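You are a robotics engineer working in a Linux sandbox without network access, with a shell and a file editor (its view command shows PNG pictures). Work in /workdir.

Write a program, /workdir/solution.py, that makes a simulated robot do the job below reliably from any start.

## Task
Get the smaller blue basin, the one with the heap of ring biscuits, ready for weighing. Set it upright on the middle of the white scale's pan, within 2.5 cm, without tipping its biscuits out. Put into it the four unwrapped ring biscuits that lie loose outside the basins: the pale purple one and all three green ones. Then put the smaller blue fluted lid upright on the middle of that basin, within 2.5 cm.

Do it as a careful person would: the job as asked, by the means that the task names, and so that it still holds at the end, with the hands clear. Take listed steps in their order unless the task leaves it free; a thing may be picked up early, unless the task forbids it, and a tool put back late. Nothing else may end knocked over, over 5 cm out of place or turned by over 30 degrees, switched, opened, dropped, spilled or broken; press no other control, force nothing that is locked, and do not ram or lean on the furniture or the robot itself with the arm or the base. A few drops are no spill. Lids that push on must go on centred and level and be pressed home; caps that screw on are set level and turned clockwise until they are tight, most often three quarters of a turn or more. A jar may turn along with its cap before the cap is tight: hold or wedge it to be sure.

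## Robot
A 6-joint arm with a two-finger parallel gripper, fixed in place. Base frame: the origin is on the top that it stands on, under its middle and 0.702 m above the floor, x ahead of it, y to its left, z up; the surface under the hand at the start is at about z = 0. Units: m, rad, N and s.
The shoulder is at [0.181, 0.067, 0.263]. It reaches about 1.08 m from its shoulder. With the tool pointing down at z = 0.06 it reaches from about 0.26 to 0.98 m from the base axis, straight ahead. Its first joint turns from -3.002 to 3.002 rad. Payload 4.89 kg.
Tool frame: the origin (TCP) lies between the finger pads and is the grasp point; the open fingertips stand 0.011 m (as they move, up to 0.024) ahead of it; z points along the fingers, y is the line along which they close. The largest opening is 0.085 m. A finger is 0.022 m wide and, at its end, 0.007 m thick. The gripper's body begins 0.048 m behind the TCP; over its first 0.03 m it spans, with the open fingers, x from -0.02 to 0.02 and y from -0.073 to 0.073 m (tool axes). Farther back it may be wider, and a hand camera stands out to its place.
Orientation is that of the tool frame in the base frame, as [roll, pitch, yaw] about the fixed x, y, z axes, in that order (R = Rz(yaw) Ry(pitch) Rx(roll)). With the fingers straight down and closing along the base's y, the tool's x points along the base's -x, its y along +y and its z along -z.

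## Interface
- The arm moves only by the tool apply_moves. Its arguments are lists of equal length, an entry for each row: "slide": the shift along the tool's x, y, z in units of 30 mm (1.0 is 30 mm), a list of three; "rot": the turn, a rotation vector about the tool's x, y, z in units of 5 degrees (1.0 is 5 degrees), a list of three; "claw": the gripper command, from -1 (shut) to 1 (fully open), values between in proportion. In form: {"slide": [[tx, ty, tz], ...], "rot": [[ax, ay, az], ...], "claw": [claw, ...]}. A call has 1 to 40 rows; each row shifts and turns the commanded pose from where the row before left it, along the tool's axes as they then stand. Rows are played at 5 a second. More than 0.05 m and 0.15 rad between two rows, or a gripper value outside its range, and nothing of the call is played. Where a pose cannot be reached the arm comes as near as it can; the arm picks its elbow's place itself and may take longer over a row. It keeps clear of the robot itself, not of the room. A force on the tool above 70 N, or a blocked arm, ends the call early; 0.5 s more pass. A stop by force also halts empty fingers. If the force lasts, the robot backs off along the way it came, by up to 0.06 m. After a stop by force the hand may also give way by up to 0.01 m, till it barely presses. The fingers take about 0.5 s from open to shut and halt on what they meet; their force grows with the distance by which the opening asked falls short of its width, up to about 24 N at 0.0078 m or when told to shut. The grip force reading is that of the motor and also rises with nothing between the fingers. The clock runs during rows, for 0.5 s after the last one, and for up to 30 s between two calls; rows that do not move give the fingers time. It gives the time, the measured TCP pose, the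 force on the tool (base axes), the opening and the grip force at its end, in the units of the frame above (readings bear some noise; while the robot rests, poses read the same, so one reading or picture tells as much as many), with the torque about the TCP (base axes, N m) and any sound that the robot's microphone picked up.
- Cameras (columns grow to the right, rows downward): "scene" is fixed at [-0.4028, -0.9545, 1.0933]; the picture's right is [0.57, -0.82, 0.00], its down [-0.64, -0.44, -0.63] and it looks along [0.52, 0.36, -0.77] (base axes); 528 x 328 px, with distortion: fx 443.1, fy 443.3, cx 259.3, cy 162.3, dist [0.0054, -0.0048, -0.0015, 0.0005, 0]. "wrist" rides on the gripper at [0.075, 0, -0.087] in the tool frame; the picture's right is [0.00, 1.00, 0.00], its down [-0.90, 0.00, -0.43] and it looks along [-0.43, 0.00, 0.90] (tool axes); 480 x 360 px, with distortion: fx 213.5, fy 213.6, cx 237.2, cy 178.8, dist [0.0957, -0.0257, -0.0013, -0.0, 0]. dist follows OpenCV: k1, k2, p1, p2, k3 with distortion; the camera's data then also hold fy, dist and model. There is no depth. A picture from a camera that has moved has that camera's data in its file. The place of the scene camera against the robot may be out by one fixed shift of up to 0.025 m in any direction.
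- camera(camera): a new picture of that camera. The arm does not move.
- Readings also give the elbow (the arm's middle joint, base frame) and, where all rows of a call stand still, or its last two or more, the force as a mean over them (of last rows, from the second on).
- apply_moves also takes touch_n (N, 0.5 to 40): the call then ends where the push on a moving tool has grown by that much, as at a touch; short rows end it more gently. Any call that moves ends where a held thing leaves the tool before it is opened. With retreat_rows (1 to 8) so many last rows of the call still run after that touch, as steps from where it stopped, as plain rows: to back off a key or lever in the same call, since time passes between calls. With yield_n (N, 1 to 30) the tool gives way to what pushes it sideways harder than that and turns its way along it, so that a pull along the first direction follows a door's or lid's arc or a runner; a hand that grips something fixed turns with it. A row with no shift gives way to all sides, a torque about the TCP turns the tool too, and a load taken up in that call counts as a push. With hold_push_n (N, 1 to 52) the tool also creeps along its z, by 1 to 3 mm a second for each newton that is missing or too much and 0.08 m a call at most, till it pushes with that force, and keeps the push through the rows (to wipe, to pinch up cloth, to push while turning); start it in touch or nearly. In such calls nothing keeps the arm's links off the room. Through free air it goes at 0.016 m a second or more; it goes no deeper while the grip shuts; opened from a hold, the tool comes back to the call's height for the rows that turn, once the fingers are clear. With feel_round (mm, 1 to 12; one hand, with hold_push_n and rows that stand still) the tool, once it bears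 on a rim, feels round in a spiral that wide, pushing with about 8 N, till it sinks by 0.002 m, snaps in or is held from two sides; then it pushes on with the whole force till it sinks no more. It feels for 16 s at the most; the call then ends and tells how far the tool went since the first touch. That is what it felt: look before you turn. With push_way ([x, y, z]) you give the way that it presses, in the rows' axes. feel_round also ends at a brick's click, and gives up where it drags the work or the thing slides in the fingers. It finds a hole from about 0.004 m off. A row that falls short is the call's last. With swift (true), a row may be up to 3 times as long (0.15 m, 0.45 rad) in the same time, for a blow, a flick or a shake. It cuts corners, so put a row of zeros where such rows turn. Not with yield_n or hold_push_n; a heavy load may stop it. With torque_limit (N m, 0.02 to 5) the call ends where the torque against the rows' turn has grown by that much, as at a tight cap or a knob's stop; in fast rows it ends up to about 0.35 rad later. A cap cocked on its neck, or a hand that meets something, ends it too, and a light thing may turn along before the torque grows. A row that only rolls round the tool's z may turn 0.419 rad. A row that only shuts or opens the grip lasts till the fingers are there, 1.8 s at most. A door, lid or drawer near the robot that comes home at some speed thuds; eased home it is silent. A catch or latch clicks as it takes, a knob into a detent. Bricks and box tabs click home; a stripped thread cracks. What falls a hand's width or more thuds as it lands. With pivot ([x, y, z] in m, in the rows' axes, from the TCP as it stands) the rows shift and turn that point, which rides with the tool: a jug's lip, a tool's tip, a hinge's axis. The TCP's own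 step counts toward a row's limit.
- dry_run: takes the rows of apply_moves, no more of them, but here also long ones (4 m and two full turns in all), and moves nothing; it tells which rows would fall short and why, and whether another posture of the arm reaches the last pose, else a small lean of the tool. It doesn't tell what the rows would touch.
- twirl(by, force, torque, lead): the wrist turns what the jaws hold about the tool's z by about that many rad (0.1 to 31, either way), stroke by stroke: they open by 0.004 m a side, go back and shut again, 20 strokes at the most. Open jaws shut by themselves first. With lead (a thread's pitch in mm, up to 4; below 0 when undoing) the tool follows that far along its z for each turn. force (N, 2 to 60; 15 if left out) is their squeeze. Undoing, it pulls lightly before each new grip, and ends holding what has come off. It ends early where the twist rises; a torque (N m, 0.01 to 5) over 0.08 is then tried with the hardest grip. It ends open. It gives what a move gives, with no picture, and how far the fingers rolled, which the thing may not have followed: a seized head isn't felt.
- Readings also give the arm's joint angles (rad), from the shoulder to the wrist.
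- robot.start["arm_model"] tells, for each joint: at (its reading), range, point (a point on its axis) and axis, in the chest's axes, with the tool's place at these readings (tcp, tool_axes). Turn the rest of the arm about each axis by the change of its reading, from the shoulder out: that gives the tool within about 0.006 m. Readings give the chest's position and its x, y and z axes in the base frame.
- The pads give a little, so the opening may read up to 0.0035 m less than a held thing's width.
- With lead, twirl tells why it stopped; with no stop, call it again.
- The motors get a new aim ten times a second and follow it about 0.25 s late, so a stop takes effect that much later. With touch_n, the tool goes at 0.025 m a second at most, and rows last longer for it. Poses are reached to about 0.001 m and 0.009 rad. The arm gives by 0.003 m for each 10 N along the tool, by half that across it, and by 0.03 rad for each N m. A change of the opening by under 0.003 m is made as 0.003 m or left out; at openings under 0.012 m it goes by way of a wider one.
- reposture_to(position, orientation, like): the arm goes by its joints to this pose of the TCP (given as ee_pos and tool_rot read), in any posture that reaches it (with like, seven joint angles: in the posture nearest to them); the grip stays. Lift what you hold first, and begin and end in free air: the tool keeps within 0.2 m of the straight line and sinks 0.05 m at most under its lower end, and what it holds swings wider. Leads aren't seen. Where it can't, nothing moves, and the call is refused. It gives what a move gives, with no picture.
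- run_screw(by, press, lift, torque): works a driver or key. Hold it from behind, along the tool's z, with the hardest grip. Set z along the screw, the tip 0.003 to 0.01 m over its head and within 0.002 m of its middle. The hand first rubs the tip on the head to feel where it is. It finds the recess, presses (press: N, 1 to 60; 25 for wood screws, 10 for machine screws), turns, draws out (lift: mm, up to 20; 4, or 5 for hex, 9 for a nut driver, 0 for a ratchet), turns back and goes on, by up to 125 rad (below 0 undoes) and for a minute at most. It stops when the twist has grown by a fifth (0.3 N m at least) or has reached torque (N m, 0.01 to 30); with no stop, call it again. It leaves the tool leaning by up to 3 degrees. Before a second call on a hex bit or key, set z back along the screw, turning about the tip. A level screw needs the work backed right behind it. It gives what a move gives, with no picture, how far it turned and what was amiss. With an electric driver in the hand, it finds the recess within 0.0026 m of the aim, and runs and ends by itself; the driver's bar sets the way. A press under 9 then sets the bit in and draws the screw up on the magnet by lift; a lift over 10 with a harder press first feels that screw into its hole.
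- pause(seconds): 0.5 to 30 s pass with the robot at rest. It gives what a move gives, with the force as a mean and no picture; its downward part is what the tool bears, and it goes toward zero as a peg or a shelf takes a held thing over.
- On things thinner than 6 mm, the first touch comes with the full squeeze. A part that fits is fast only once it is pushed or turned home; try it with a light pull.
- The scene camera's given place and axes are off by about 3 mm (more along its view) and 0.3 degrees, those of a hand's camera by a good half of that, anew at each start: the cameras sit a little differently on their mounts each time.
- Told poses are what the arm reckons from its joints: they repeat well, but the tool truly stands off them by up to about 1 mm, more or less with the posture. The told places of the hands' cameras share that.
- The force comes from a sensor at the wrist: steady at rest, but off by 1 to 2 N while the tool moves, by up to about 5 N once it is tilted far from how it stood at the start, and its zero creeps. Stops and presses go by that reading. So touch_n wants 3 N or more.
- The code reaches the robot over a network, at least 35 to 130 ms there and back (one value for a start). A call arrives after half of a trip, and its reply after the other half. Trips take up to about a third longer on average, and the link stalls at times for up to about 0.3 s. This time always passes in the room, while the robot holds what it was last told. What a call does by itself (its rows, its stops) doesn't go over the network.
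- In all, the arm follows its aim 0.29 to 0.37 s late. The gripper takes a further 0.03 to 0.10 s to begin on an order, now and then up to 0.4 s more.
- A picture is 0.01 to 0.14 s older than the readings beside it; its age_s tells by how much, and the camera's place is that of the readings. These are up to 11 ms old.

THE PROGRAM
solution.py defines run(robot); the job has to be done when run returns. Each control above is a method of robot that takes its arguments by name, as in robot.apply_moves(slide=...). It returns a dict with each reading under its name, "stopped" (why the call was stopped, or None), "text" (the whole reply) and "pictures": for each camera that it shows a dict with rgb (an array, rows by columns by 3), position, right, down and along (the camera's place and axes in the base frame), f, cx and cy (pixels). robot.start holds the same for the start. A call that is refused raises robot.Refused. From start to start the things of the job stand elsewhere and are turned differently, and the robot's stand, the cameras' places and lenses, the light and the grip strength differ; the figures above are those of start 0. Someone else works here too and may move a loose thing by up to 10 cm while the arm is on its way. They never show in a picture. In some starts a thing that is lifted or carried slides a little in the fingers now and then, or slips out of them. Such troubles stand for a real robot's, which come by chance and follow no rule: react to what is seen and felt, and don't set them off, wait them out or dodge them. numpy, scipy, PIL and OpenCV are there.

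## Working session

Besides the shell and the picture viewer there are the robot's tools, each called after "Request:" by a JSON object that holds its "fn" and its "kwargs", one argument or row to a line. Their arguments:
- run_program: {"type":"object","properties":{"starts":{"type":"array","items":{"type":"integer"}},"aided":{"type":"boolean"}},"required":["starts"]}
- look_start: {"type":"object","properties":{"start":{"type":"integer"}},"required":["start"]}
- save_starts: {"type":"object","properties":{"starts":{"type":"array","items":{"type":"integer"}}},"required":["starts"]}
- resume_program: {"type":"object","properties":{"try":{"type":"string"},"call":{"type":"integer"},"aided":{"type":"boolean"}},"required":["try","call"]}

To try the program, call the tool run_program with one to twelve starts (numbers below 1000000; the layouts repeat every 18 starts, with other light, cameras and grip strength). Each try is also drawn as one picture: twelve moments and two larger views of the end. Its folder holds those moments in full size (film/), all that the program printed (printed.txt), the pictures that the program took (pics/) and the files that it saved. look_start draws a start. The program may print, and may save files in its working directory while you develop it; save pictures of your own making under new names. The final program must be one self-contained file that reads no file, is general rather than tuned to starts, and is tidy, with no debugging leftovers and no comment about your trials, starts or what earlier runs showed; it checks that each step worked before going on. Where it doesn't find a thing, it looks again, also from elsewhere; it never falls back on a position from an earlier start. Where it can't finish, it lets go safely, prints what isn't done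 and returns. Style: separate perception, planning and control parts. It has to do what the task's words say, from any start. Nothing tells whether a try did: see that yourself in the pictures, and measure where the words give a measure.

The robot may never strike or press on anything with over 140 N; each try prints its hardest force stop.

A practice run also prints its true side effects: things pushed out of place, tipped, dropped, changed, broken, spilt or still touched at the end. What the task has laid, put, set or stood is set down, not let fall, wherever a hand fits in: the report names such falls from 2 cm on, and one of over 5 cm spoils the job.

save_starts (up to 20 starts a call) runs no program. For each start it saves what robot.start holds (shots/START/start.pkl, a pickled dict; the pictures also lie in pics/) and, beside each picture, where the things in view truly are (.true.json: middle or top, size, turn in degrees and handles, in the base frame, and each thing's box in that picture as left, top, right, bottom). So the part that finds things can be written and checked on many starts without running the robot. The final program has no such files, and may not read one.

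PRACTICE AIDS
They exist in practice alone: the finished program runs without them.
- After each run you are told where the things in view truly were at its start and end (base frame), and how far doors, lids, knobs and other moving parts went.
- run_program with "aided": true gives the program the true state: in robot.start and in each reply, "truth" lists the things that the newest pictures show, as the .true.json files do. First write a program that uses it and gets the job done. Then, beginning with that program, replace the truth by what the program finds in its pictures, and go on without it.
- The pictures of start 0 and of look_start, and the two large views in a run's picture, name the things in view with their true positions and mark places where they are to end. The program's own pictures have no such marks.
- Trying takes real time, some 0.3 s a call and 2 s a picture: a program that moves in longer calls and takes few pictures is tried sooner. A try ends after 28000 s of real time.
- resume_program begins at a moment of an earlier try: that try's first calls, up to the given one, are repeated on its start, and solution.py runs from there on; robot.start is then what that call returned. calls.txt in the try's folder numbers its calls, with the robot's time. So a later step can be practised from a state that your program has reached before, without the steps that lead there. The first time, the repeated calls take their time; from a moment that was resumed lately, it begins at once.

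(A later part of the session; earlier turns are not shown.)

```bash
cd /workdir && cat src/b1_camera.py src/b2_finders.py src/b3_table.py
```

```text
# ======================================================================================
# Perception
# ======================================================================================

class Picture:
    """One picture with its camera. For the hand camera, give the fingers' opening too."""

    def __init__(self, data, finger_gap=None):
        self.rgb = np.asarray(data["rgb"])
        self.height, self.width = self.rgb.shape[:2]
        left, _, right = np.linalg.svd(np.column_stack([data["right"], data["down"], data["along"]]))
        self.camera = Frame(np.array(data["position"], float), left @ right)
        self.focal = np.array([data["f"], data.get("fy", data["f"])], float)
        self.centre = np.array([data["cx"], data["cy"]], float)
        self.distortion = np.array(data.get("dist", np.zeros(5)), float)
        self.free = np.pad(np.ones((self.height - 4, self.width - 4), np.uint8), 2)
        if finger_gap is not None:
            self._hide_gripper(finger_gap)

    def _hide_gripper(self, gap):
        sine, cosine = np.sin(CAMERA_SLANT), np.cos(CAMERA_SLANT)
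        mount = Frame(CAMERA_PLACE, np.array([[0, -cosine, -sine], [1, 0, 0], [0, -sine, cosine]]))
        pad, tip = gap / 2, fingertip_reach(gap)
        slices = [(0.011, pad, pad + 0.008, tip), (0.011, pad, pad + 0.010, tip - 0.036),
                  (0.020, pad - 0.003, pad + 0.034, tip - 0.046), (0.020, 0.008, 0.075, -0.062)]
        corners = [[(sx * x, y, z) for sx in (1, -1) for y in (inner, outer)] for x, inner, outer, z in slices]
        parts = [corners[k] + corners[k + 1] for k in range(3)]
        parts.append([(x, y, z) for x in (0.021, -0.02) for y in (0, 0.03) for z in (-0.046, -0.07)])
        tool = self.camera @ mount.inverse()
        for part in parts:
            for side in (1, -1):
                self.free &= 1 - self._silhouette(tool.place(np.multiply(part, (1, side, 1))), 5)

    def without(self, bodies, border):
        """This picture, leaving out of account what convex bodies cover and some pixels round them."""
        picture = copy.copy(self)
        for points in bodies:
            picture.free = picture.free & (1 - self._silhouette(points, border))
        return picture

    def _pixels(self, flat):
        k1, k2, p1, p2, k3 = self.distortion
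        x, y = flat[..., 0], flat[..., 1]
        r2 = np.minimum(x * x + y * y, 2.5)
        gain = 1 + r2 * (k1 + r2 * (k2 + r2 * k3))
        bent = np.stack([x * gain + 2 * p1 * x * y + p2 * (r2 + 2 * x * x),
                         y * gain + 2 * p2 * x * y + p1 * (r2 + 2 * y * y)], axis=-1)
        return bent * self.focal + self.centre

    def project(self, points):
        """The pixels of points; those behind the camera land far outside the picture."""
        seen = self.camera.local(points)
        pixels = self._pixels(seen[..., :2] / np.maximum(seen[..., 2:], 1e-6))
        return np.where(seen[..., 2:] > 0.01, pixels, -1e4).clip(-1e4, 1e4)

    def sample(self, image, pixels):
        """An image of this picture's size, read at an array (rows by columns by 2) of pixels."""
        if not pixels.size:
            return np.zeros(pixels.shape[:2] + image.shape[2:])
        return cv2.remap(image, pixels.astype(np.float32), None, cv2.INTER_LINEAR)

    def shows(self, points):
        """Which points lie in the picture and not behind the gripper."""
        return self.read(self.free, points) > 0

    def _silhouette(self, points, border):
        mask = np.zeros_like(self.free)
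        ahead = points[self.camera.local(points)[:, 2] > 0.01]
        if len(ahead):
            hull = cv2.convexHull(self.project(ahead).round().astype(np.int32))
            cv2.polylines(cv2.fillConvexPoly(mask, hull, 1), [hull], True, 1, 2 * border + 1)
        return mask

    def read(self, image, points):
        """An image of this picture's size, read where points show."""
        x, y = np.moveaxis(self.project(points).round().astype(int), -1, 0)
        return image[y.clip(0, self.height - 1), x.clip(0, self.width - 1)]

    def view_middle(self):
        """The point of the table in the middle of the picture."""
        return self.camera.backed_off(self.camera.origin[2] / self.camera.axes[2, 2]).origin


def stereo_points(first, second):
    """Surface points seen in two pictures taken side by side, with the noise of their depth."""
    if (second.camera.origin - first.camera.origin) @ first.camera.axes[:, 0] < 0:
        first, second = second, first
    baseline = second.camera.origin - first.camera.origin
    across = baseline / norm(baseline)
    below = np.cross(first.camera.axes[:, 2], across)
    below /= norm(below)
    focal, span = first.focal[0], 96
    columns, rows = np.meshgrid(np.arange(first.width) - first.width / 2,
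                                np.arange(first.height) - first.height / 2)
    rays = (np.stack([columns, rows, np.full_like(rows, focal)], axis=-1) / focal
            @ np.array([across, below, np.cross(across, below)]))
    images, usable = [], []
    for picture in (first, second):
        pixels = picture.project(picture.camera.origin + rays)
        images.append(cv2.copyMakeBorder(picture.sample(picture.rgb, pixels), 0, 0, span, 0, cv2.BORDER_CONSTANT))
        usable.append(cv2.erode(picture.sample(picture.free, pixels), np.ones((7, 7), np.uint8)) > 0)
    matcher = cv2.StereoSGBM_create(0, span, 7, P1=8 * 147, P2=48 * 147, disp12MaxDiff=1, preFilterCap=31,
                                    uniquenessRatio=12, speckleWindowSize=120, speckleRange=1,
                                    mode=cv2.STEREO_SGBM_MODE_HH)
    shift = matcher.compute(*images)[:, span:] / 16
    partner = np.round(np.arange(first.width) - shift).astype(int)
    good = ((shift > 6) & (shift < span - 3) & usable[0] & (partner >= 0)
            & np.take_along_axis(usable[1], partner.clip(0, first.width - 1), axis=1))
    depth = focal * norm(baseline) / shift[good]
    return first.camera.origin + rays[good] * depth[:, None], 0.25 * depth / shift[good]


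class Relief:
    """A grid of the heights of what stands on the table, made from stereo pairs."""
    CELL = 0.005
    REACH = 1.3
    MOST_NOISE = 0.012
    FURNITURE_Z = 0.15      # what is taller than this is taken to stay where it is

    def __init__(self):
        size = int(2 * self.REACH / self.CELL)
        self.heights = np.zeros((size, size))
        self.noise = np.full((size, size), np.inf)

    def _cells(self, points):
        cells = ((np.asarray(points)[..., :2] + self.REACH) / self.CELL).astype(int)
        return tuple(np.moveaxis(cells.clip(0, len(self.heights) - 1), -1, 0))

    def _furniture(self):
        return ndimage.binary_opening(self.heights > self.FURNITURE_Z, np.ones((3, 3)))

    def _uncharted(self):
        return ndimage.binary_opening(np.isinf(self.noise), np.ones((5, 5)))

    def _places(self, mask):
        return (np.argwhere(mask) + 0.5) * self.CELL - self.REACH

    def absorb(self, points, noise):
        keep = (points[:, 2] > -0.04) & (points[:, 2] < 0.4) & (noise < self.MOST_NOISE)
        cells = self._cells(points[keep])
        tops, spread = np.full_like(self.heights, -1), np.zeros_like(self.heights)
        np.maximum.at(tops, cells, points[keep, 2])
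        np.maximum.at(spread, cells, noise[keep])
        seen = tops > -1
        tops[tops < 0.009 + 2.5 * spread] = 0
        tops = np.minimum(tops, ndimage.rank_filter(tops, -4, size=3) + 0.005)
        tops[tops <= 0.005] = 0
        sharper = seen & (spread < 0.7 * self.noise) & ~ndimage.binary_dilation(self._furniture(), iterations=3)
        self.heights = np.where(sharper, tops, np.maximum(self.heights, tops))
        self.noise[seen] = np.minimum(self.noise, spread)[seen]

    def distrust(self):
        """Let the next pictures overrule those so far."""
        self.noise *= 2

    def wipe(self, outline, border, below):
        """Forget what stood within a border round an outline and was lower than a height."""
        mask = np.zeros(self.heights.shape, np.uint8)
        hull = cv2.convexHull(np.column_stack(self._cells(outline)[::-1]).astype(np.int32))
        cv2.fillConvexPoly(mask, hull, 1)
        cv2.polylines(mask, [hull], True, 1, 2 * round(border / self.CELL) + 1)
        self.heights[(mask > 0) & (self.heights < below)] = 0
        self.noise[(mask > 0) & np.isinf(self.noise)] = self.MOST_NOISE

    def height_at(self, points):
        return self.heights[self._cells(points)]

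    def furniture_frontier(self):
        """Points on tall things beyond which the table has not been seen."""
        frontier = self._furniture() & ndimage.binary_dilation(self._uncharted(), iterations=2)
        return at_height(self._places(frontier), self.FURNITURE_Z)

    def crowding(self, points):
        """For each point, the share of its neighbourhood that is not known to be bare table."""
        around = np.asarray(points)[:, None] + heading(np.arange(8) * np.pi / 4)[:, :2] * 0.03
        cells = self._cells(around)
        return ((self.heights[cells] > 0) | np.isinf(self.noise[cells])).mean(axis=1)

    def padded(self):
        """This relief with its things taken to go on into unseen cells, and the tall ones farther."""
        relief = copy.copy(self)
        tall = ndimage.maximum_filter(self.heights * self._furniture(), 33) * self._uncharted()
        relief.heights = np.maximum(tall, np.where(np.isinf(self.noise), ndimage.maximum_filter(self.heights, 9),
                                                   self.heights))
        return relief

    def surface_points(self):
        """Points on the cells' tops and down their free sides."""
        raised = self.heights > 0
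        places, tops = self._places(raised), self.heights[raised]
        feet = ndimage.minimum_filter(self.heights, 3)[raised]
        return np.vstack([np.column_stack([places, tops - drop])[tops - drop >= feet]
                          for drop in np.arange(0, 0.4, 0.01)])


def ramp(values, low, high):
    """Zero up to low, one from high on, and in proportion between them."""
    return np.clip((values - low) / (high - low), 0, 1)


def blur(image, sigma):
    return cv2.GaussianBlur(image.astype(np.float32), (0, 0), sigma)


def plastic_blue(rgb):
    """How much colours are like the basin's and lid's, gloss included; the sheet's blue is deeper."""
    red, green, blue = np.moveaxis(rgb + 1, -1, 0)
    matt = ramp(green / blue, 0.44, 0.52) * ramp(1 - red / blue, 0.2, 0.35) * ramp(blue, 35, 55)
    return np.maximum(matt * ramp(blue / green, 1.0, 1.1), ramp(green, 170, 200) * ramp(blue / red, 1.0, 1.1))


def plain_white(rgb):
    """How much colours are like the pan's, in the light or in the shade."""
    least, most = rgb.min(axis=-1), rgb.max(axis=-1) + 1
    return ramp(least / most, 0.62, 0.74) * ramp(least, 25, 45)


class TopView:
    """A picture redrawn as seen from straight over a plane, on a grid round the plane's origin."""

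    def __init__(self, picture, plane, reach, cell):
        self.plane, self.cell, self.middle = plane, cell, int(reach / cell)
        steps = np.arange(-self.middle, self.middle + 1) * cell
        self.points = plane.place(np.stack(np.broadcast_arrays(steps[:, None], steps, 0.0), axis=-1))
        fineness = cell * picture.focal[0] / norm(plane.origin - picture.camera.origin)
        self.rgb = picture.sample(blur(picture.rgb, max(0.3, 0.4 * fineness)), picture.project(self.points))
        self.seen = ndimage.binary_erosion(picture.shows(self.points)).astype(np.float32)

    def gather(self, image, offsets, weights=1.0):
        """For each cell, the weighted mean of an image at offsets in the plane from that cell."""
        cells = np.round(offsets[:, :2] / self.cell).astype(int)
        half = np.abs(cells).max()
        kernel = np.zeros((2 * half + 1, 2 * half + 1), np.float32)
        np.add.at(kernel, tuple((cells + half).T), weights / len(cells))
        return cv2.filter2D(image.astype(np.float32), -1, kernel, borderType=cv2.BORDER_CONSTANT)


def edge_directions(rgb, sigma):
    """The cosine and sine of twice the direction across edges, fading to zero where there is none."""
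    levels = np.log(blur(rgb, sigma) + 15)
    first, second = np.gradient(levels, axis=(0, 1))
    a, b, c = (blur(product.sum(axis=-1), sigma) for product in (first * first, second * second, first * second))
    return np.stack([a - b, 2 * c], axis=-1) / (a + b + 0.012 ** 2)[..., None]


class Finder:
    """Finds a thing by its outline and colour: roughly in a top view, then by fitting its edges."""
    GOOD_MATCH = 0.6
    SURE_MATCH = 0.8

    def __init__(self, shape, colour, face, profile, period, levels):
        self.shape = shape
        self.colour = colour
        self.face = face            # points at the outline's height where that colour shows
        self.period = period        # the turn after which the thing looks the same
        self.levels = levels        # heights that its origin is likely to have
        self.contours = np.array([at_height(shape.outline * part, z) for part, z in [(1, shape.edge_z), *profile]])
        along = np.roll(shape.outline, -1, axis=0) - np.roll(shape.outline, 1, axis=0)
        self.facing = np.arctan2(-along[:, 0], along[:, 1])

    def confirm(self, pictures, guess, reach=0.02, least_seen=0.15):
        """The thing's frame within some reach of a guess, or None; a part of it in view will do."""
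        roughs = self._rough_frames(pictures[0], guess, reach, 0.002, np.radians(np.arange(-16, 17, 2)))
        frames = [self._fit(pictures, rough) for rough in [guess, *roughs]]
        scores = [self._match(pictures, frame, least_seen) - 3 * norm(frame.origin - guess.origin) for frame in frames]
        best = frames[np.argmax(scores)]
        return best if self._match(pictures, best, least_seen) > self.GOOD_MATCH else None

    def search(self, pictures, guess=None):
        """The frame of the thing if it is well in view, near a guess or anywhere else; or None."""
        frame = guess and self.confirm(pictures, guess, 0.04, 0.6)
        best = self._match(pictures, frame, 0.6) if frame else self.GOOD_MATCH
        for level in self.levels:
            if best > self.SURE_MATCH:
                break
            plane = Frame.level(pictures[0].view_middle() + level * UP, 0.0)
            for rough in self._rough_frames(pictures[0], plane, 0.7, 0.005, np.arange(0, self.period, np.radians(5))):
                fitted = self._fit(pictures, rough)
                if (match := self._match(pictures, fitted, 0.6)) > best:
                    best, frame = match, fitted
        return frame

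    def _rough_frames(self, picture, plane, reach, cell, yaws):
        """The best few frames in a plane, within some reach of its origin and turned by one of the yaws."""
        size = norm(self.shape.outline).max()
        view = TopView(picture, plane.backed_off(-self.shape.edge_z), reach + size, cell)
        directions = edge_directions(view.rgb, 0.7) * view.seen[..., None]
        colour = self.colour(view.rgb) * view.seen
        scores = []
        for yaw in yaws:
            turned = Frame.level(np.zeros(3), yaw)
            edge, face = self.shape.edge(turned), turned.place(at_height(self.face, 0.0))
            twice = 2 * (yaw + self.facing)
            agreement = (view.gather(directions[..., 0], edge, np.cos(twice))
                         + view.gather(directions[..., 1], edge, np.sin(twice)))
            share = view.gather(colour, face) / (view.gather(view.seen, face) + 0.01)
            scores.append(agreement / (view.gather(view.seen, edge) + 0.2) * share ** 3)
        scores = np.array(scores) * (norm(view.points - view.plane.origin) < reach)
        peaks = np.argwhere((scores == ndimage.maximum_filter(scores, 5)) & (scores > max(0.2, 0.7 * scores.max())))
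        peaks = sorted(peaks, key=lambda peak: -scores[tuple(peak)])[:3]
        return [plane @ Frame.level([(i - view.middle) * cell, (j - view.middle) * cell, 0], yaws[k])
                for k, i, j in peaks]

    def _silhouette(self, picture, frame):
        """The thing's own points that bound it in a picture and are in view, their pixels, and the way out."""
        pixels = picture.project(frame.place(self.contours))
        along = np.roll(pixels[0], -1, axis=0) - np.roll(pixels[0], 1, axis=0)
        outward = along[:, ::-1] * (-1, 1) / (norm(along)[:, None] + 1e-9)
        outermost = np.sum(pixels * outward, axis=-1).argmax(axis=0), np.arange(len(outward))
        in_view = picture.shows(frame.place(self.contours[outermost]))
        return self.contours[outermost][in_view], pixels[outermost][in_view], outward[in_view]

    def _fit(self, pictures, rough):
        """Move a frame till its outline lies on the pictures' edges, and no more than that needs."""
        def moved(change):
            return rough @ Frame(change[:3], turn(change[3:]))

        def misfit(change, targets):
            gaps = [np.sum((picture.project(moved(change).place(points)) - pixels) * outward, axis=1)
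                    for picture, points, pixels, outward in targets]
            return np.concatenate(gaps + [change / (0.02, 0.02, 0.002, 0.01, 0.01, 0.2) / 3] * 9)

        change = np.zeros(6)
        for span in (0.007, 0.004, 0.002):
            targets = [(picture, *self._edges_near(picture, moved(change), span)) for picture in pictures]
            change = least_squares(misfit, change, args=(targets,), loss="soft_l1", f_scale=0.5, max_nfev=12,
                                   x_scale=(1, 1, 1, 10, 10, 10)).x
        frame = moved(change)
        return frame.levelled() if frame.tilt < np.radians(3) else frame

    def _edges_near(self, picture, frame, span):
        """The silhouette, with each pixel moved onto the likeliest edge within a span of it."""
        points, pixels, outward = self._silhouette(picture, frame)
        reach = max(2.0, span * picture.focal[0] / norm(frame.origin - picture.camera.origin))
        offsets = np.arange(-reach - 3, reach + 1.1, 0.25)
        profiles = picture.sample(blur(picture.rgb, 0.7), pixels[:, None] + offsets[:, None] * outward[:, None])
        steps = profiles[:, 12:-4] - profiles[:, 8:-8]
        strength = np.sqrt(norm(steps)) * (0.2 + self.colour(profiles[:, :-16]))
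        best = offsets[10:-6][(strength * np.exp(-0.5 * (offsets[10:-6] / reach) ** 2)).argmax(axis=1)]
        return points, pixels + best[:, None] * outward, outward

    def _match(self, pictures, frame, least_seen):
        """From zero to one, how well the pictures show the thing at a frame."""
        agreements, colours = [], []
        for picture in pictures:
            _, pixels, outward = self._silhouette(picture, frame)
            directions = picture.sample(edge_directions(picture.rgb, 0.8), pixels[:, None])[:, 0]
            twice = 2 * np.arctan2(outward[:, 0], outward[:, 1])
            agreements += list(np.sum(directions * heading(twice)[:, :2], axis=1))
            face = frame.place(at_height(self.face, self.shape.edge_z))
            colours += list(self.colour(picture.read(picture.rgb, face[picture.shows(face)]).astype(float)))
        if len(agreements) < least_seen * len(pictures) * len(self.facing) or not colours:
            return 0.0
        return np.mean(agreements) * np.mean(colours) ** 3


FINDERS = {
    BASIN: Finder(BASIN, plastic_blue, BASIN_OUTLINE * 0.92, [], np.pi, (0.0, PAN_Z, 0.02)),
    LID: Finder(LID, plastic_blue, np.vstack([LID.outline[::3] * part for part in (0.85, 0.6, 0.35)]),
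                [(0.88, 0.015), (0.7, 0.025)], np.pi, (0.006, PAN_Z + BASIN_LEDGE_Z, 0.03, 0.055, 0.08)),
    SCALE: Finder(SCALE, plain_white, box_outline(0.048, 0.055, 0.02) + (0.0, 0.008),
                  [(0.97, -0.010), (0.96, -0.030)], 2 * np.pi, (PAN_Z,))}


@dataclass(eq=False)
class Ring:
    """A ring biscuit as seen; a doubt under one says that it is unwrapped."""
    frame: Frame
    colour: str
    doubt: float

    @property
    def bare(self):
        return self.doubt < 1

    def distance(self, place):
        return norm((self.frame.origin - place)[:2])


def paleness(rgb):
    return np.log(rgb.min(axis=-1) + 20.0)


def pale_spots(picture, height):
    """The places at a height where something of a ring's size is paler than most of what is round it."""
    plane = Frame.level(picture.view_middle() + height * UP, 0.0)
    view = TopView(picture, plane, min(0.8, 2.2 * picture.camera.origin[2]), 0.002)
    pale = paleness(view.rgb)
    steps = [(view.gather(pale, np.vstack([sector * 0.010, sector * 0.013])) - view.gather(pale, sector * 0.024))
             * (view.gather(view.seen, sector * 0.024) > 0.99)
             for sector in heading(np.arange(24) * np.pi / 12).reshape(8, 3, 3)]
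    score = np.sort(steps, axis=0)[2] * view.seen
    return view.points[(score == ndimage.maximum_filter(score, 11)) & (score > 0.3)]


class Spokes:
    """A picture read along level spokes from the middle of a pale spot, to tell what lies there."""
    ANGLES = np.arange(32) * np.pi / 16
    RADII = np.arange(0, 0.0451, 0.0005)

    def __init__(self, picture, spot):
        self.middle = spot
        image = blur(picture.rgb, 0.3)
        for _ in range(3):
            points = self.middle + heading(self.ANGLES)[:, None] * self.RADII[:, None]
            self.rgb, self.seen = picture.sample(image, picture.project(points)), picture.shows(points)
            self.whole = self.seen[:, self._band(0.012, 0.027)].all(axis=1)
            shift_x, shift_y, self.radius = self._fit_outline()
            self.middle = self.middle + (shift_x, shift_y, 0)
        self.sight = (self.middle - picture.camera.origin) / (self.middle - picture.camera.origin)[2]
        self.pale = paleness(self.rgb)
        self.body = self.pale[:, self._band(0.008, 0.013)].mean(axis=1)
        self.hole = np.median(self.body) - self.pale[:, self._band(0, 0.005)].min()
        self.tint = np.log(np.median(self.rgb[:, self._band(0.008, 0.014)], axis=(0, 1)) + 1)

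    def _band(self, inner, outer):
        return (self.RADII >= inner) & (self.RADII <= outer)

    def _fit_outline(self):
        """The shift of the middle and the radius of the slight oval at which the paleness ends."""
        fall = -ndimage.gaussian_filter1d(self.rgb.min(axis=-1), 2, axis=1, order=1)
        edges = self.RADII[(fall * np.exp(-0.5 * ((self.RADII - RING_RADIUS) / 0.007) ** 2)).argmax(axis=1)]
        waves = np.column_stack([heading(self.ANGLES)[:, :2], np.ones(32), heading(2 * self.ANGLES)[:, :2]])
        stiffness, fit = np.diag([0.01, 0.01, 0.01, 4, 4]), np.array([0, 0, RING_RADIUS, 0, 0])
        for _ in range(6):
            weighted = waves.T * self.whole / np.hypot(1, (waves @ fit - edges) / 0.0007)
            fit = np.linalg.solve(weighted @ waves + stiffness, weighted @ edges)
        return fit[:3]

    @property
    def is_ring(self):
        """Whether this is an evenly pale thing of a ring's size with a hole."""
        return (self.whole.mean() > 0.6 and abs(self.radius - RING_RADIUS) < 0.004 and self.hole > 0.25
                and np.ptp(np.percentile(self.body[self.whole], [10, 90])) < 0.6 and np.ptp(self.tint) < 0.4)

    @property
    def colour(self):
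        red, green, blue = self.tint
        return "green" if green - (red + blue) / 2 > 0.04 else "purple"

    @property
    def doubt(self):
        """Film glints round a ring, lays a haze on the table there and lightens the hole."""
        skirt = self.pale[self.whole][:, self._band(0.022, 0.027)]
        table = np.percentile(self.pale[self.seen & self._band(0.026, 0.045)], 15)
        glints = np.percentile(skirt.max(axis=1), 60) - np.median(self.body)
        haze = np.median(skirt.mean(axis=1)) - table
        return 2.6 + 2.0 * glints + 1.3 * haze - 0.4 * self.hole


def find_rings(pictures, level=TABLE_Z):
    """The rings in one picture, taken to lie at a level, or in a pair, which tells their own."""
    rings = []
    for spot in pale_spots(pictures[0], level + RING.edge_z):
        first = Spokes(pictures[0], spot)
        if not first.is_ring:
            continue
        middle = first.middle
        if len(pictures) > 1 and (second := Spokes(pictures[1], middle)).is_ring:
            parting = first.sight - second.sight
            rise = (second.middle - first.middle) @ parting / (parting @ parting)
            middle = middle + first.sight * rise
        rings.append(Ring(Frame.level(middle - RING.edge_z * UP, 0.0), first.colour, first.doubt))
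    return rings


class Heap:
    """The relief of the biscuits in the basin, in the basin's frame."""

    def __init__(self):
        self.relief = Relief()

    @classmethod
    def seen(cls, basin, picture, points, noise):
        heap, local = cls(), basin.local(points)
        red, _, blue = picture.read(picture.rgb, points).T
        biscuit = (outside_box(local, BASIN_MOUTH) < 0) & (local[:, 2] < BASIN_RIM_Z + 0.02) & (red > 0.62 * blue)
        heap.relief.absorb(local[biscuit], noise[biscuit])
        return heap


class Table:
    """What is known of the table: its relief, the frames of the job's things and the rings."""

    def __init__(self):
        self.relief = Relief()
        self.heap = Heap()
        self.places = {}
        self.checked = set()        # the things seen from near by, and not touched since
        self.rings = []
        self.passed_over = []       # where rings lie that a close look showed to be wrapped
        self.laid_in = Counter()    # the rings set down in the basin, by colour
        self.fallen_near = Counter()    # and those that fell so near it that they may be in it
        self.bumps = []             # points on what the arm may have met unseen

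    def rest_of(self, picture, border):
        """A picture but for the known things."""
        return picture.without([frame.place(shape.shell) for shape, frame in self.places.items()], border)

    def absorb(self, picture, points, noise):
        """Add stereo points to the relief, but none of the known things, whose gloss misleads."""
        clear = self.rest_of(picture, 6).shows(points)
        self.relief.absorb(points[clear], noise[clear])
        self._wipe_known_things()

    def note(self, shape, frame):
        self.places[shape] = frame
        self.checked.discard(shape)
        self._wipe_known_things()

    def note_rings(self, found, pictures):
        """Record the rings found; those that should have shown in the pictures and didn't grow doubtful."""
        kept = [old for old in self.rings if all(old.distance(new.frame.origin) > 0.035 for new in found)]
        for ring in kept:
            ring.doubt += 0.25 * all(picture.shows(ring.frame.origin) for picture in pictures)
        self.rings = kept + found
        self._wipe_known_things()

    def note_ring_let_go(self, colour, frame, fell):
        beyond_mouth = self.beyond_mouth(frame.origin)
        if beyond_mouth > 0:
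            self.rings.append(Ring(frame, colour, doubt=0.0))
        if fell:
            self.fallen_near[colour] += int(beyond_mouth < 0.1)
        else:
            self.laid_in[colour] += int(beyond_mouth < 0)

    def likely_rings(self, colours, most_doubt=2.0):
        """The recorded rings of these colours that may be unwrapped, the likeliest first."""
        rings = [ring for ring in self.rings if ring.colour in colours and ring.doubt < most_doubt
                 and all(ring.distance(place) > 0.03 for place in self.passed_over)]
        return sorted(rings, key=lambda ring: ring.doubt)

    def solids(self, *without):
        """Points on the recorded things, but for those given."""
        shells = [frame.place(shape.shell) for shape, frame in self.places.items() if shape not in without]
        shells += [ring.frame.place(RING.shell) for ring in self.rings if ring.bare and ring not in without]
        if BASIN in self.places and self.heap not in without:
            shells.append(self.places[BASIN].place(self.heap.relief.surface_points()))
        return shells + self.bumps

    def beyond_mouth(self, point):
        """How far a point lies outside the basin's mouth; below zero within it."""
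        return outside_box(self.places[BASIN].local(point), BASIN_MOUTH) if BASIN in self.places else np.inf

    def _wipe_known_things(self):
        for shape, frame in self.places.items():
            self.relief.wipe(shape.edge(frame), 0.01, below=np.inf)
        for ring in self.rings:
            if ring.bare:
                self.relief.wipe(RING.edge(ring.frame), 0.01, below=ring.frame.origin[2] + 0.05)
```

```bash
cd /workdir && cat dev/trace.py dev/data.py dev/montage.py dev/test_locate.py; for s in 7 1 8 15; do grep -E "scale \(" runs/013_start$s/log.txt | cut -c1-150; echo; done; python3 dev/montage.py runs/013_start15 6 8 51 58
```

```text
# ---- development wrapper (not part of the final program) ----
import pickle, time, traceback
NAMES = {"basin": "small serving basin", "lid": "small fluted lid", "scale": "scale pan"}
def true_frame(shape, truth):
    for t in truth or []:
        if t['name'] == NAMES[shape.name]:
            if 'top' in t:
                return Frame.level(t['top'], np.radians(t['yaw']))
            return Frame.level([*t['centre'][:2], t['foot_top_z'][0]], np.radians(t['yaw']))
LOG = []
class Spy:
    def __init__(self, robot):
        self.robot = robot; self.start = robot.start; self.Refused = robot.Refused; self.n = 0; self.last = robot.start
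    def apply_moves(self, **k):
        r = self.last = self.robot.apply_moves(**k); self.n += 1
        who = [f.name for f in traceback.extract_stack()[:-1] if f.name not in ('_play', '_set_fingers', 'run', 'carry_out', '<module>')][-3:]
        LOG.append(f"{self.n} t={r['time']:.1f} {'>'.join(who)} rows={len(k['slide'])} p={np.round(r['ee_pos'],4).tolist()} rpy={np.round(np.degrees(r['tool_rot'])).tolist()} F={r['force']} T={r['wrist_torque']} gap={r['finger_gap']} sq={r['finger_force']} {r['stopped'] or ''} {r.get('sound','')}")
        return r
    def dry_run(self, **k):
        r = self.robot.dry_run(**k); self.n += 1
        if 'every row is in reach' not in r['text']: LOG.append(f"{self.n} DRY {r['text'][:300]}")
        return r
    def camera(self, camera):
        r = self.robot.camera(camera=camera); self.n += 1
        self.truth = r.get('truth')
        who = [f.name for f in traceback.extract_stack()[:-2]][-3:]
        pickle.dump(dict(picture=r['pictures'][camera], camera=camera, truth=self.truth, gap=self.last['finger_gap'], who=who,
                         ee_pos=self.last['ee_pos'], tool_rot=self.last['tool_rot']), open(f'p{self.n:03d}.pkl', 'wb'))
        LOG.append(f"{self.n} picture {camera} {who}")
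        return r
_picture = Arm.picture
def picture(self, camera="wrist"):
    p = _picture(self, camera); p.truth = self.robot.truth; return p
Arm.picture = picture
def _logged(method):
    def wrapper(self, pictures, *a, **k):
        t0 = time.process_time(); f = method(self, pictures, *a, **k); t = true_frame(self.shape, getattr(pictures[-1], 'truth', None))
        text = f"   {method.__name__} {self.shape.name} ({time.process_time()-t0:.1f}s): " + (f"{np.round(f.origin,4)} yaw {np.degrees(f.yaw):.1f} tilt {np.degrees(f.tilt):.1f} match {self._match(pictures, f, 0):.2f}" if f else "None")
        if f and t: text += f" err {np.round(1000*(f.origin-t.origin),1)} dyaw {np.degrees(wrapped(f.yaw-t.yaw,np.pi)):.1f}"
        elif t: text += f" (true {t.origin})"
        LOG.append(text); return f
    return wrapper
Finder.confirm = _logged(Finder.confirm); Finder.search = _logged(Finder.search)
_find_rings = find_rings
def find_rings(pictures, *a, **k):
    t0 = time.process_time(); found = _find_rings(pictures, *a, **k)
    LOG.append(f"   rings ({time.process_time()-t0:.1f}s): " + ', '.join(f"{r.colour[0]} {np.round(r.frame.origin,3)} {r.doubt:.2f}" for r in found)); return found
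_print = print
def print(*a):
    _print(*a); LOG.append('PRINT ' + ' '.join(map(str, a)))
_run = run
def run(robot):
    spy = Spy(robot)
    try:
        _run(spy)
    finally:
        open('log.txt', 'w').write('\n'.join(LOG) + '\n')
        _print('calls', spy.n, 'time', spy.last['time'], 'cpu', round(time.process_time(), 1))
import sys, glob, pickle, json, numpy as np, cv2
sys.path.insert(0,'/workdir')
from solution import *
def load(f):
    d=pickle.load(open(f,'rb')); p=Picture(d['picture'], d['gap'] if d['camera']=='wrist' else None)
    p.truth=d['truth']; p.who=d['who']; p.d=d; p.n=int(f[-7:-4]); p.name=f.replace('/workdir/','').replace('runs/','')[:-4]; p.cam=d['camera']; return p
def shots(ks=range(18),cams=('scene','wrist')):
    for k in ks:
        s=pickle.load(open(f'/workdir/shots/{k}/start.pkl','rb'))
        for c in cams:
            p=Picture(s['pictures'][c], s['finger_gap'] if c=='wrist' else None)
            p.truth=json.load(open(f'/workdir/shots/{k}/pics/000_{c}.true.json'))['things']; p.name=f'shot{k}{c[0]}'; p.cam=c; p.who=['shot',c,'']
            yield p
def groups(pattern):
    for d in sorted(glob.glob('/workdir/runs/'+pattern)):
        ps=[load(f) for f in sorted(glob.glob(d+'/p*.pkl'))]; i=0
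        while i<len(ps):
            n=2 if ps[i].who[1] in('_scan','_take_pair') and i+1<len(ps) and ps[i+1].n==ps[i].n+2 else 1
            if ps[i].truth is not None: yield ps[i:i+n]
            i+=n
def montage(ims, cols):
    h=max(i.shape[0] for i in ims); w=max(i.shape[1] for i in ims)
    M=np.zeros(((len(ims)+cols-1)//cols*h,cols*w,3),np.uint8)
    for k,i in enumerate(ims): M[k//cols*h:k//cols*h+i.shape[0],k%cols*w:k%cols*w+i.shape[1]]=i
    return M
def crop(p,c,half=0.045,n=96):
    u=np.linspace(-half,half,n); P=np.stack(np.broadcast_arrays(c[0]+u[:,None],c[1]+u[None],c[2]),-1)
    return cv2.remap(p.rgb,p.project(P).astype(np.float32),None,cv2.INTER_CUBIC)[:,:,::-1].copy()
import sys, pickle, numpy as np, cv2
def montage(ims, cols):
    h=max(i.shape[0] for i in ims); w=max(i.shape[1] for i in ims)
    rows=(len(ims)+cols-1)//cols
    M=np.zeros((rows*h,cols*w,3),np.uint8)
    for k,i in enumerate(ims): M[k//cols*h:k//cols*h+i.shape[0],k%cols*w:k%cols*w+i.shape[1]]=i
    return M
if __name__=='__main__':
    d=sys.argv[1]; ims=[]
    for n in sys.argv[2:]:
        p=pickle.load(open(f'{d}/p{int(n):03d}.pkl','rb'))
        im=p['picture']['rgb'][:,:,::-1].copy(); cv2.putText(im,n,(5,20),0,.6,(0,255,255),2); ims.append(im)
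    cv2.imwrite('/tmp/m.png',montage(ims,3))
import sys,time; sys.path.insert(0,'/workdir/dev')
from data import *
import solution as S
rng=np.random.default_rng(0)
def tests(mode,pattern):
    if mode=='scene':
        for p in shots(cams=('scene',)):
            for sh in (SCALE,BASIN,LID): yield sh,[p],False
        return
    for g in groups(pattern):
        w=g[0].who
        if mode=='high' and (w[0] in('_map_around','_overview') or w[0]=='find' and g[0].camera.origin[2]>0.48):
            for sh in (SCALE,BASIN,LID): yield sh,g,False
        if mode=='close' and w[0]=='find' and g[0].camera.origin[2]<0.48:
            for sh in (BASIN,LID):
                t=true_frame(sh,g[-1].truth)
                if t and norm(g[0].project(t.origin)-(240,130))<60: yield sh,g,True
        if mode=='glance' and w[1]=='glance':
            for sh in (SCALE,BASIN,LID):
                t=true_frame(sh,g[-1].truth)
                if t and norm((t.origin-g[0].d['ee_pos'])[:2])<0.12: yield sh,g,True
mode=sys.argv[1]; pattern=sys.argv[2] if len(sys.argv)>2 else '0[01][28]_*'
bad=[]; errs={}
for sh,g,guided in tests(mode,pattern):
    t=true_frame(sh,g[-1].truth); near=None
    held=None
    if mode=='glance' and g[0].gap_held if False else False: pass
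    if mode=='glance':
        b,l=true_frame(BASIN,g[0].truth),true_frame(LID,g[0].truth)
        free0=g[0].free.copy()
        if sh is BASIN and g[0].who[0]=='set_basin_on_pan': continue
        if sh is SCALE:
            if g[0].who[0]!='set_basin_on_pan': continue
            g[0].hide(b.place(BASIN.shell),5)
        if sh is BASIN and l and l.origin[2]>0.08: g[0].hide(l.place(LID.shell),5)
    if guided: near=t@Frame.level([*rng.normal(0,0.004,2),rng.normal(0,0.002)],rng.normal(0,0.04))
    t0=time.process_time(); f=FINDERS[sh].confirm(g,near) if mode=='glance' else FINDERS[sh].search(g,near); dt=time.process_time()-t0
    F=FINDERS[sh]; m=F._match(g,f,0) if f else 0; mt=F._match(g,F._fit(g,t),0) if t else 0; vis=g[0].shows(sh.edge(t)).mean() if t else 0
    if mode=='glance': g[0].free=free0
    line=f"{g[0].name:22s} {g[0].who[0][:12]:12s} {sh.name:9s} {dt:.1f}s match {m:.2f} (true {mt:.2f} vis {vis:.2f})"
    ok=False
    if f and t:
        e=1000*(f.origin-t.origin); dy=np.degrees(wrapped(f.yaw-t.yaw,F.period)); line+=f" err {np.round(e,1)} yaw {dy:.1f} tilt {np.degrees(f.tilt):.1f}"
        ok=norm(e)<(40 if mode=='scene' else 9 if mode=='high' else 5) and abs(dy)<2.5 and f.tilt<0.07 and m>0.62
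        errs.setdefault((sh.name,g[0].who[0]),[]).append([*e,dy,np.degrees(f.tilt),m,dt])
    elif f: line+=f" FALSE at {np.round(f.origin,3)}"
    else: ok=vis<0.7 and not guided; line+=' none'
    if not ok or '-v' in sys.argv:
        print(line); im=g[0].rgb[:,:,::-1].copy()
        for fr,col in ((t,(0,255,0)),(f,(0,0,255))):
            if fr:
                for q in g[0].project(sh.edge(fr)): cv2.circle(im,tuple(int(v*16) for v in q),10,col,-1,cv2.LINE_AA,4)
        cv2.putText(im,g[0].name+' '+sh.name,(5,15),0,.5,(0,255,255),1); bad.append(im)
for k,v in errs.items():
    v=np.array(v); print(k,len(v),'mean',np.round(v.mean(0),2),'sd',np.round(v.std(0),2),'min match',v[:,5].min().round(2))
if bad: cv2.imwrite(f'/tmp/bad_{mode}.png',montage(bad[:12],3))
   search scale (4.8s): [ 0.4794 -0.4463  0.0423] yaw 61.2 tilt 0.0 match 0.98 err [ 0.4  6.7 -0.7] dyaw 0.2
   confirm scale (0.6s): [ 0.4781 -0.4548  0.048 ] yaw 60.9 tilt 0.0 match 0.98 err [-0.9 -1.8  5. ] dyaw -0.1
   search scale (0.6s): [ 0.4781 -0.4548  0.048 ] yaw 60.9 tilt 0.0 match 0.98 err [-0.9 -1.8  5. ] dyaw -0.1
   confirm scale (0.6s): [ 0.4743 -0.4512  0.0461] yaw 50.9 tilt 0.0 match 0.81 err [-4.7  1.8  3.1] dyaw -10.1

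   search scale (5.3s): [ 0.135  -0.8424  0.038 ] yaw 15.1 tilt 0.0 match 0.96 err [11.  -6.4 -5. ] dyaw -0.9
   confirm scale (0.7s): [ 0.1308 -0.846   0.0344] yaw 15.8 tilt 3.9 match 0.95 err [  6.8 -10.   -8.6] dyaw -0.2
   search scale (0.8s): [ 0.1308 -0.846   0.0344] yaw 15.8 tilt 3.9 match 0.95 err [  6.8 -10.   -8.6] dyaw -0.2
   confirm scale (0.8s): [ 0.1234 -0.8308  0.0333] yaw 15.0 tilt 3.7 match 0.93 err [-0.6  5.2 -9.7] dyaw -1.0

   search scale (4.9s): [ 0.2089 -0.8331  0.0449] yaw 16.0 tilt 0.0 match 0.94 err [13.9  2.9  1.9] dyaw 0.0
   confirm scale (0.7s): [ 0.1923 -0.8319  0.0478] yaw 16.2 tilt 0.0 match 0.98 err [-2.7  4.1  4.8] dyaw 0.2
   search scale (0.8s): [ 0.1923 -0.8319  0.0478] yaw 16.2 tilt 0.0 match 0.98 err [-2.7  4.1  4.8] dyaw 0.2
   confirm scale (0.8s): [ 0.1971 -0.8313  0.0478] yaw 15.7 tilt 0.0 match 0.91 err [2.1 4.7 4.8] dyaw -0.3

   search scale (5.0s): [ 0.1313 -0.7711  0.0392] yaw 16.4 tilt 3.2 match 0.96 err [ 7.3 -6.1 -3.8] dyaw 0.4
   confirm scale (0.7s): [ 0.1244 -0.776   0.0387] yaw 16.9 tilt 10.4 match 0.96 err [  0.4 -11.   -4.3] dyaw 0.9
   search scale (0.7s): [ 0.1244 -0.776   0.0387] yaw 16.9 tilt 10.4 match 0.96 err [  0.4 -11.   -4.3] dyaw 0.9
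   confirm scale (0.5s): [ 0.1275 -0.7767  0.0393] yaw 14.1 tilt 10.5 match 0.93 err [  3.5 -11.7  -3.7] dyaw -1.9
```

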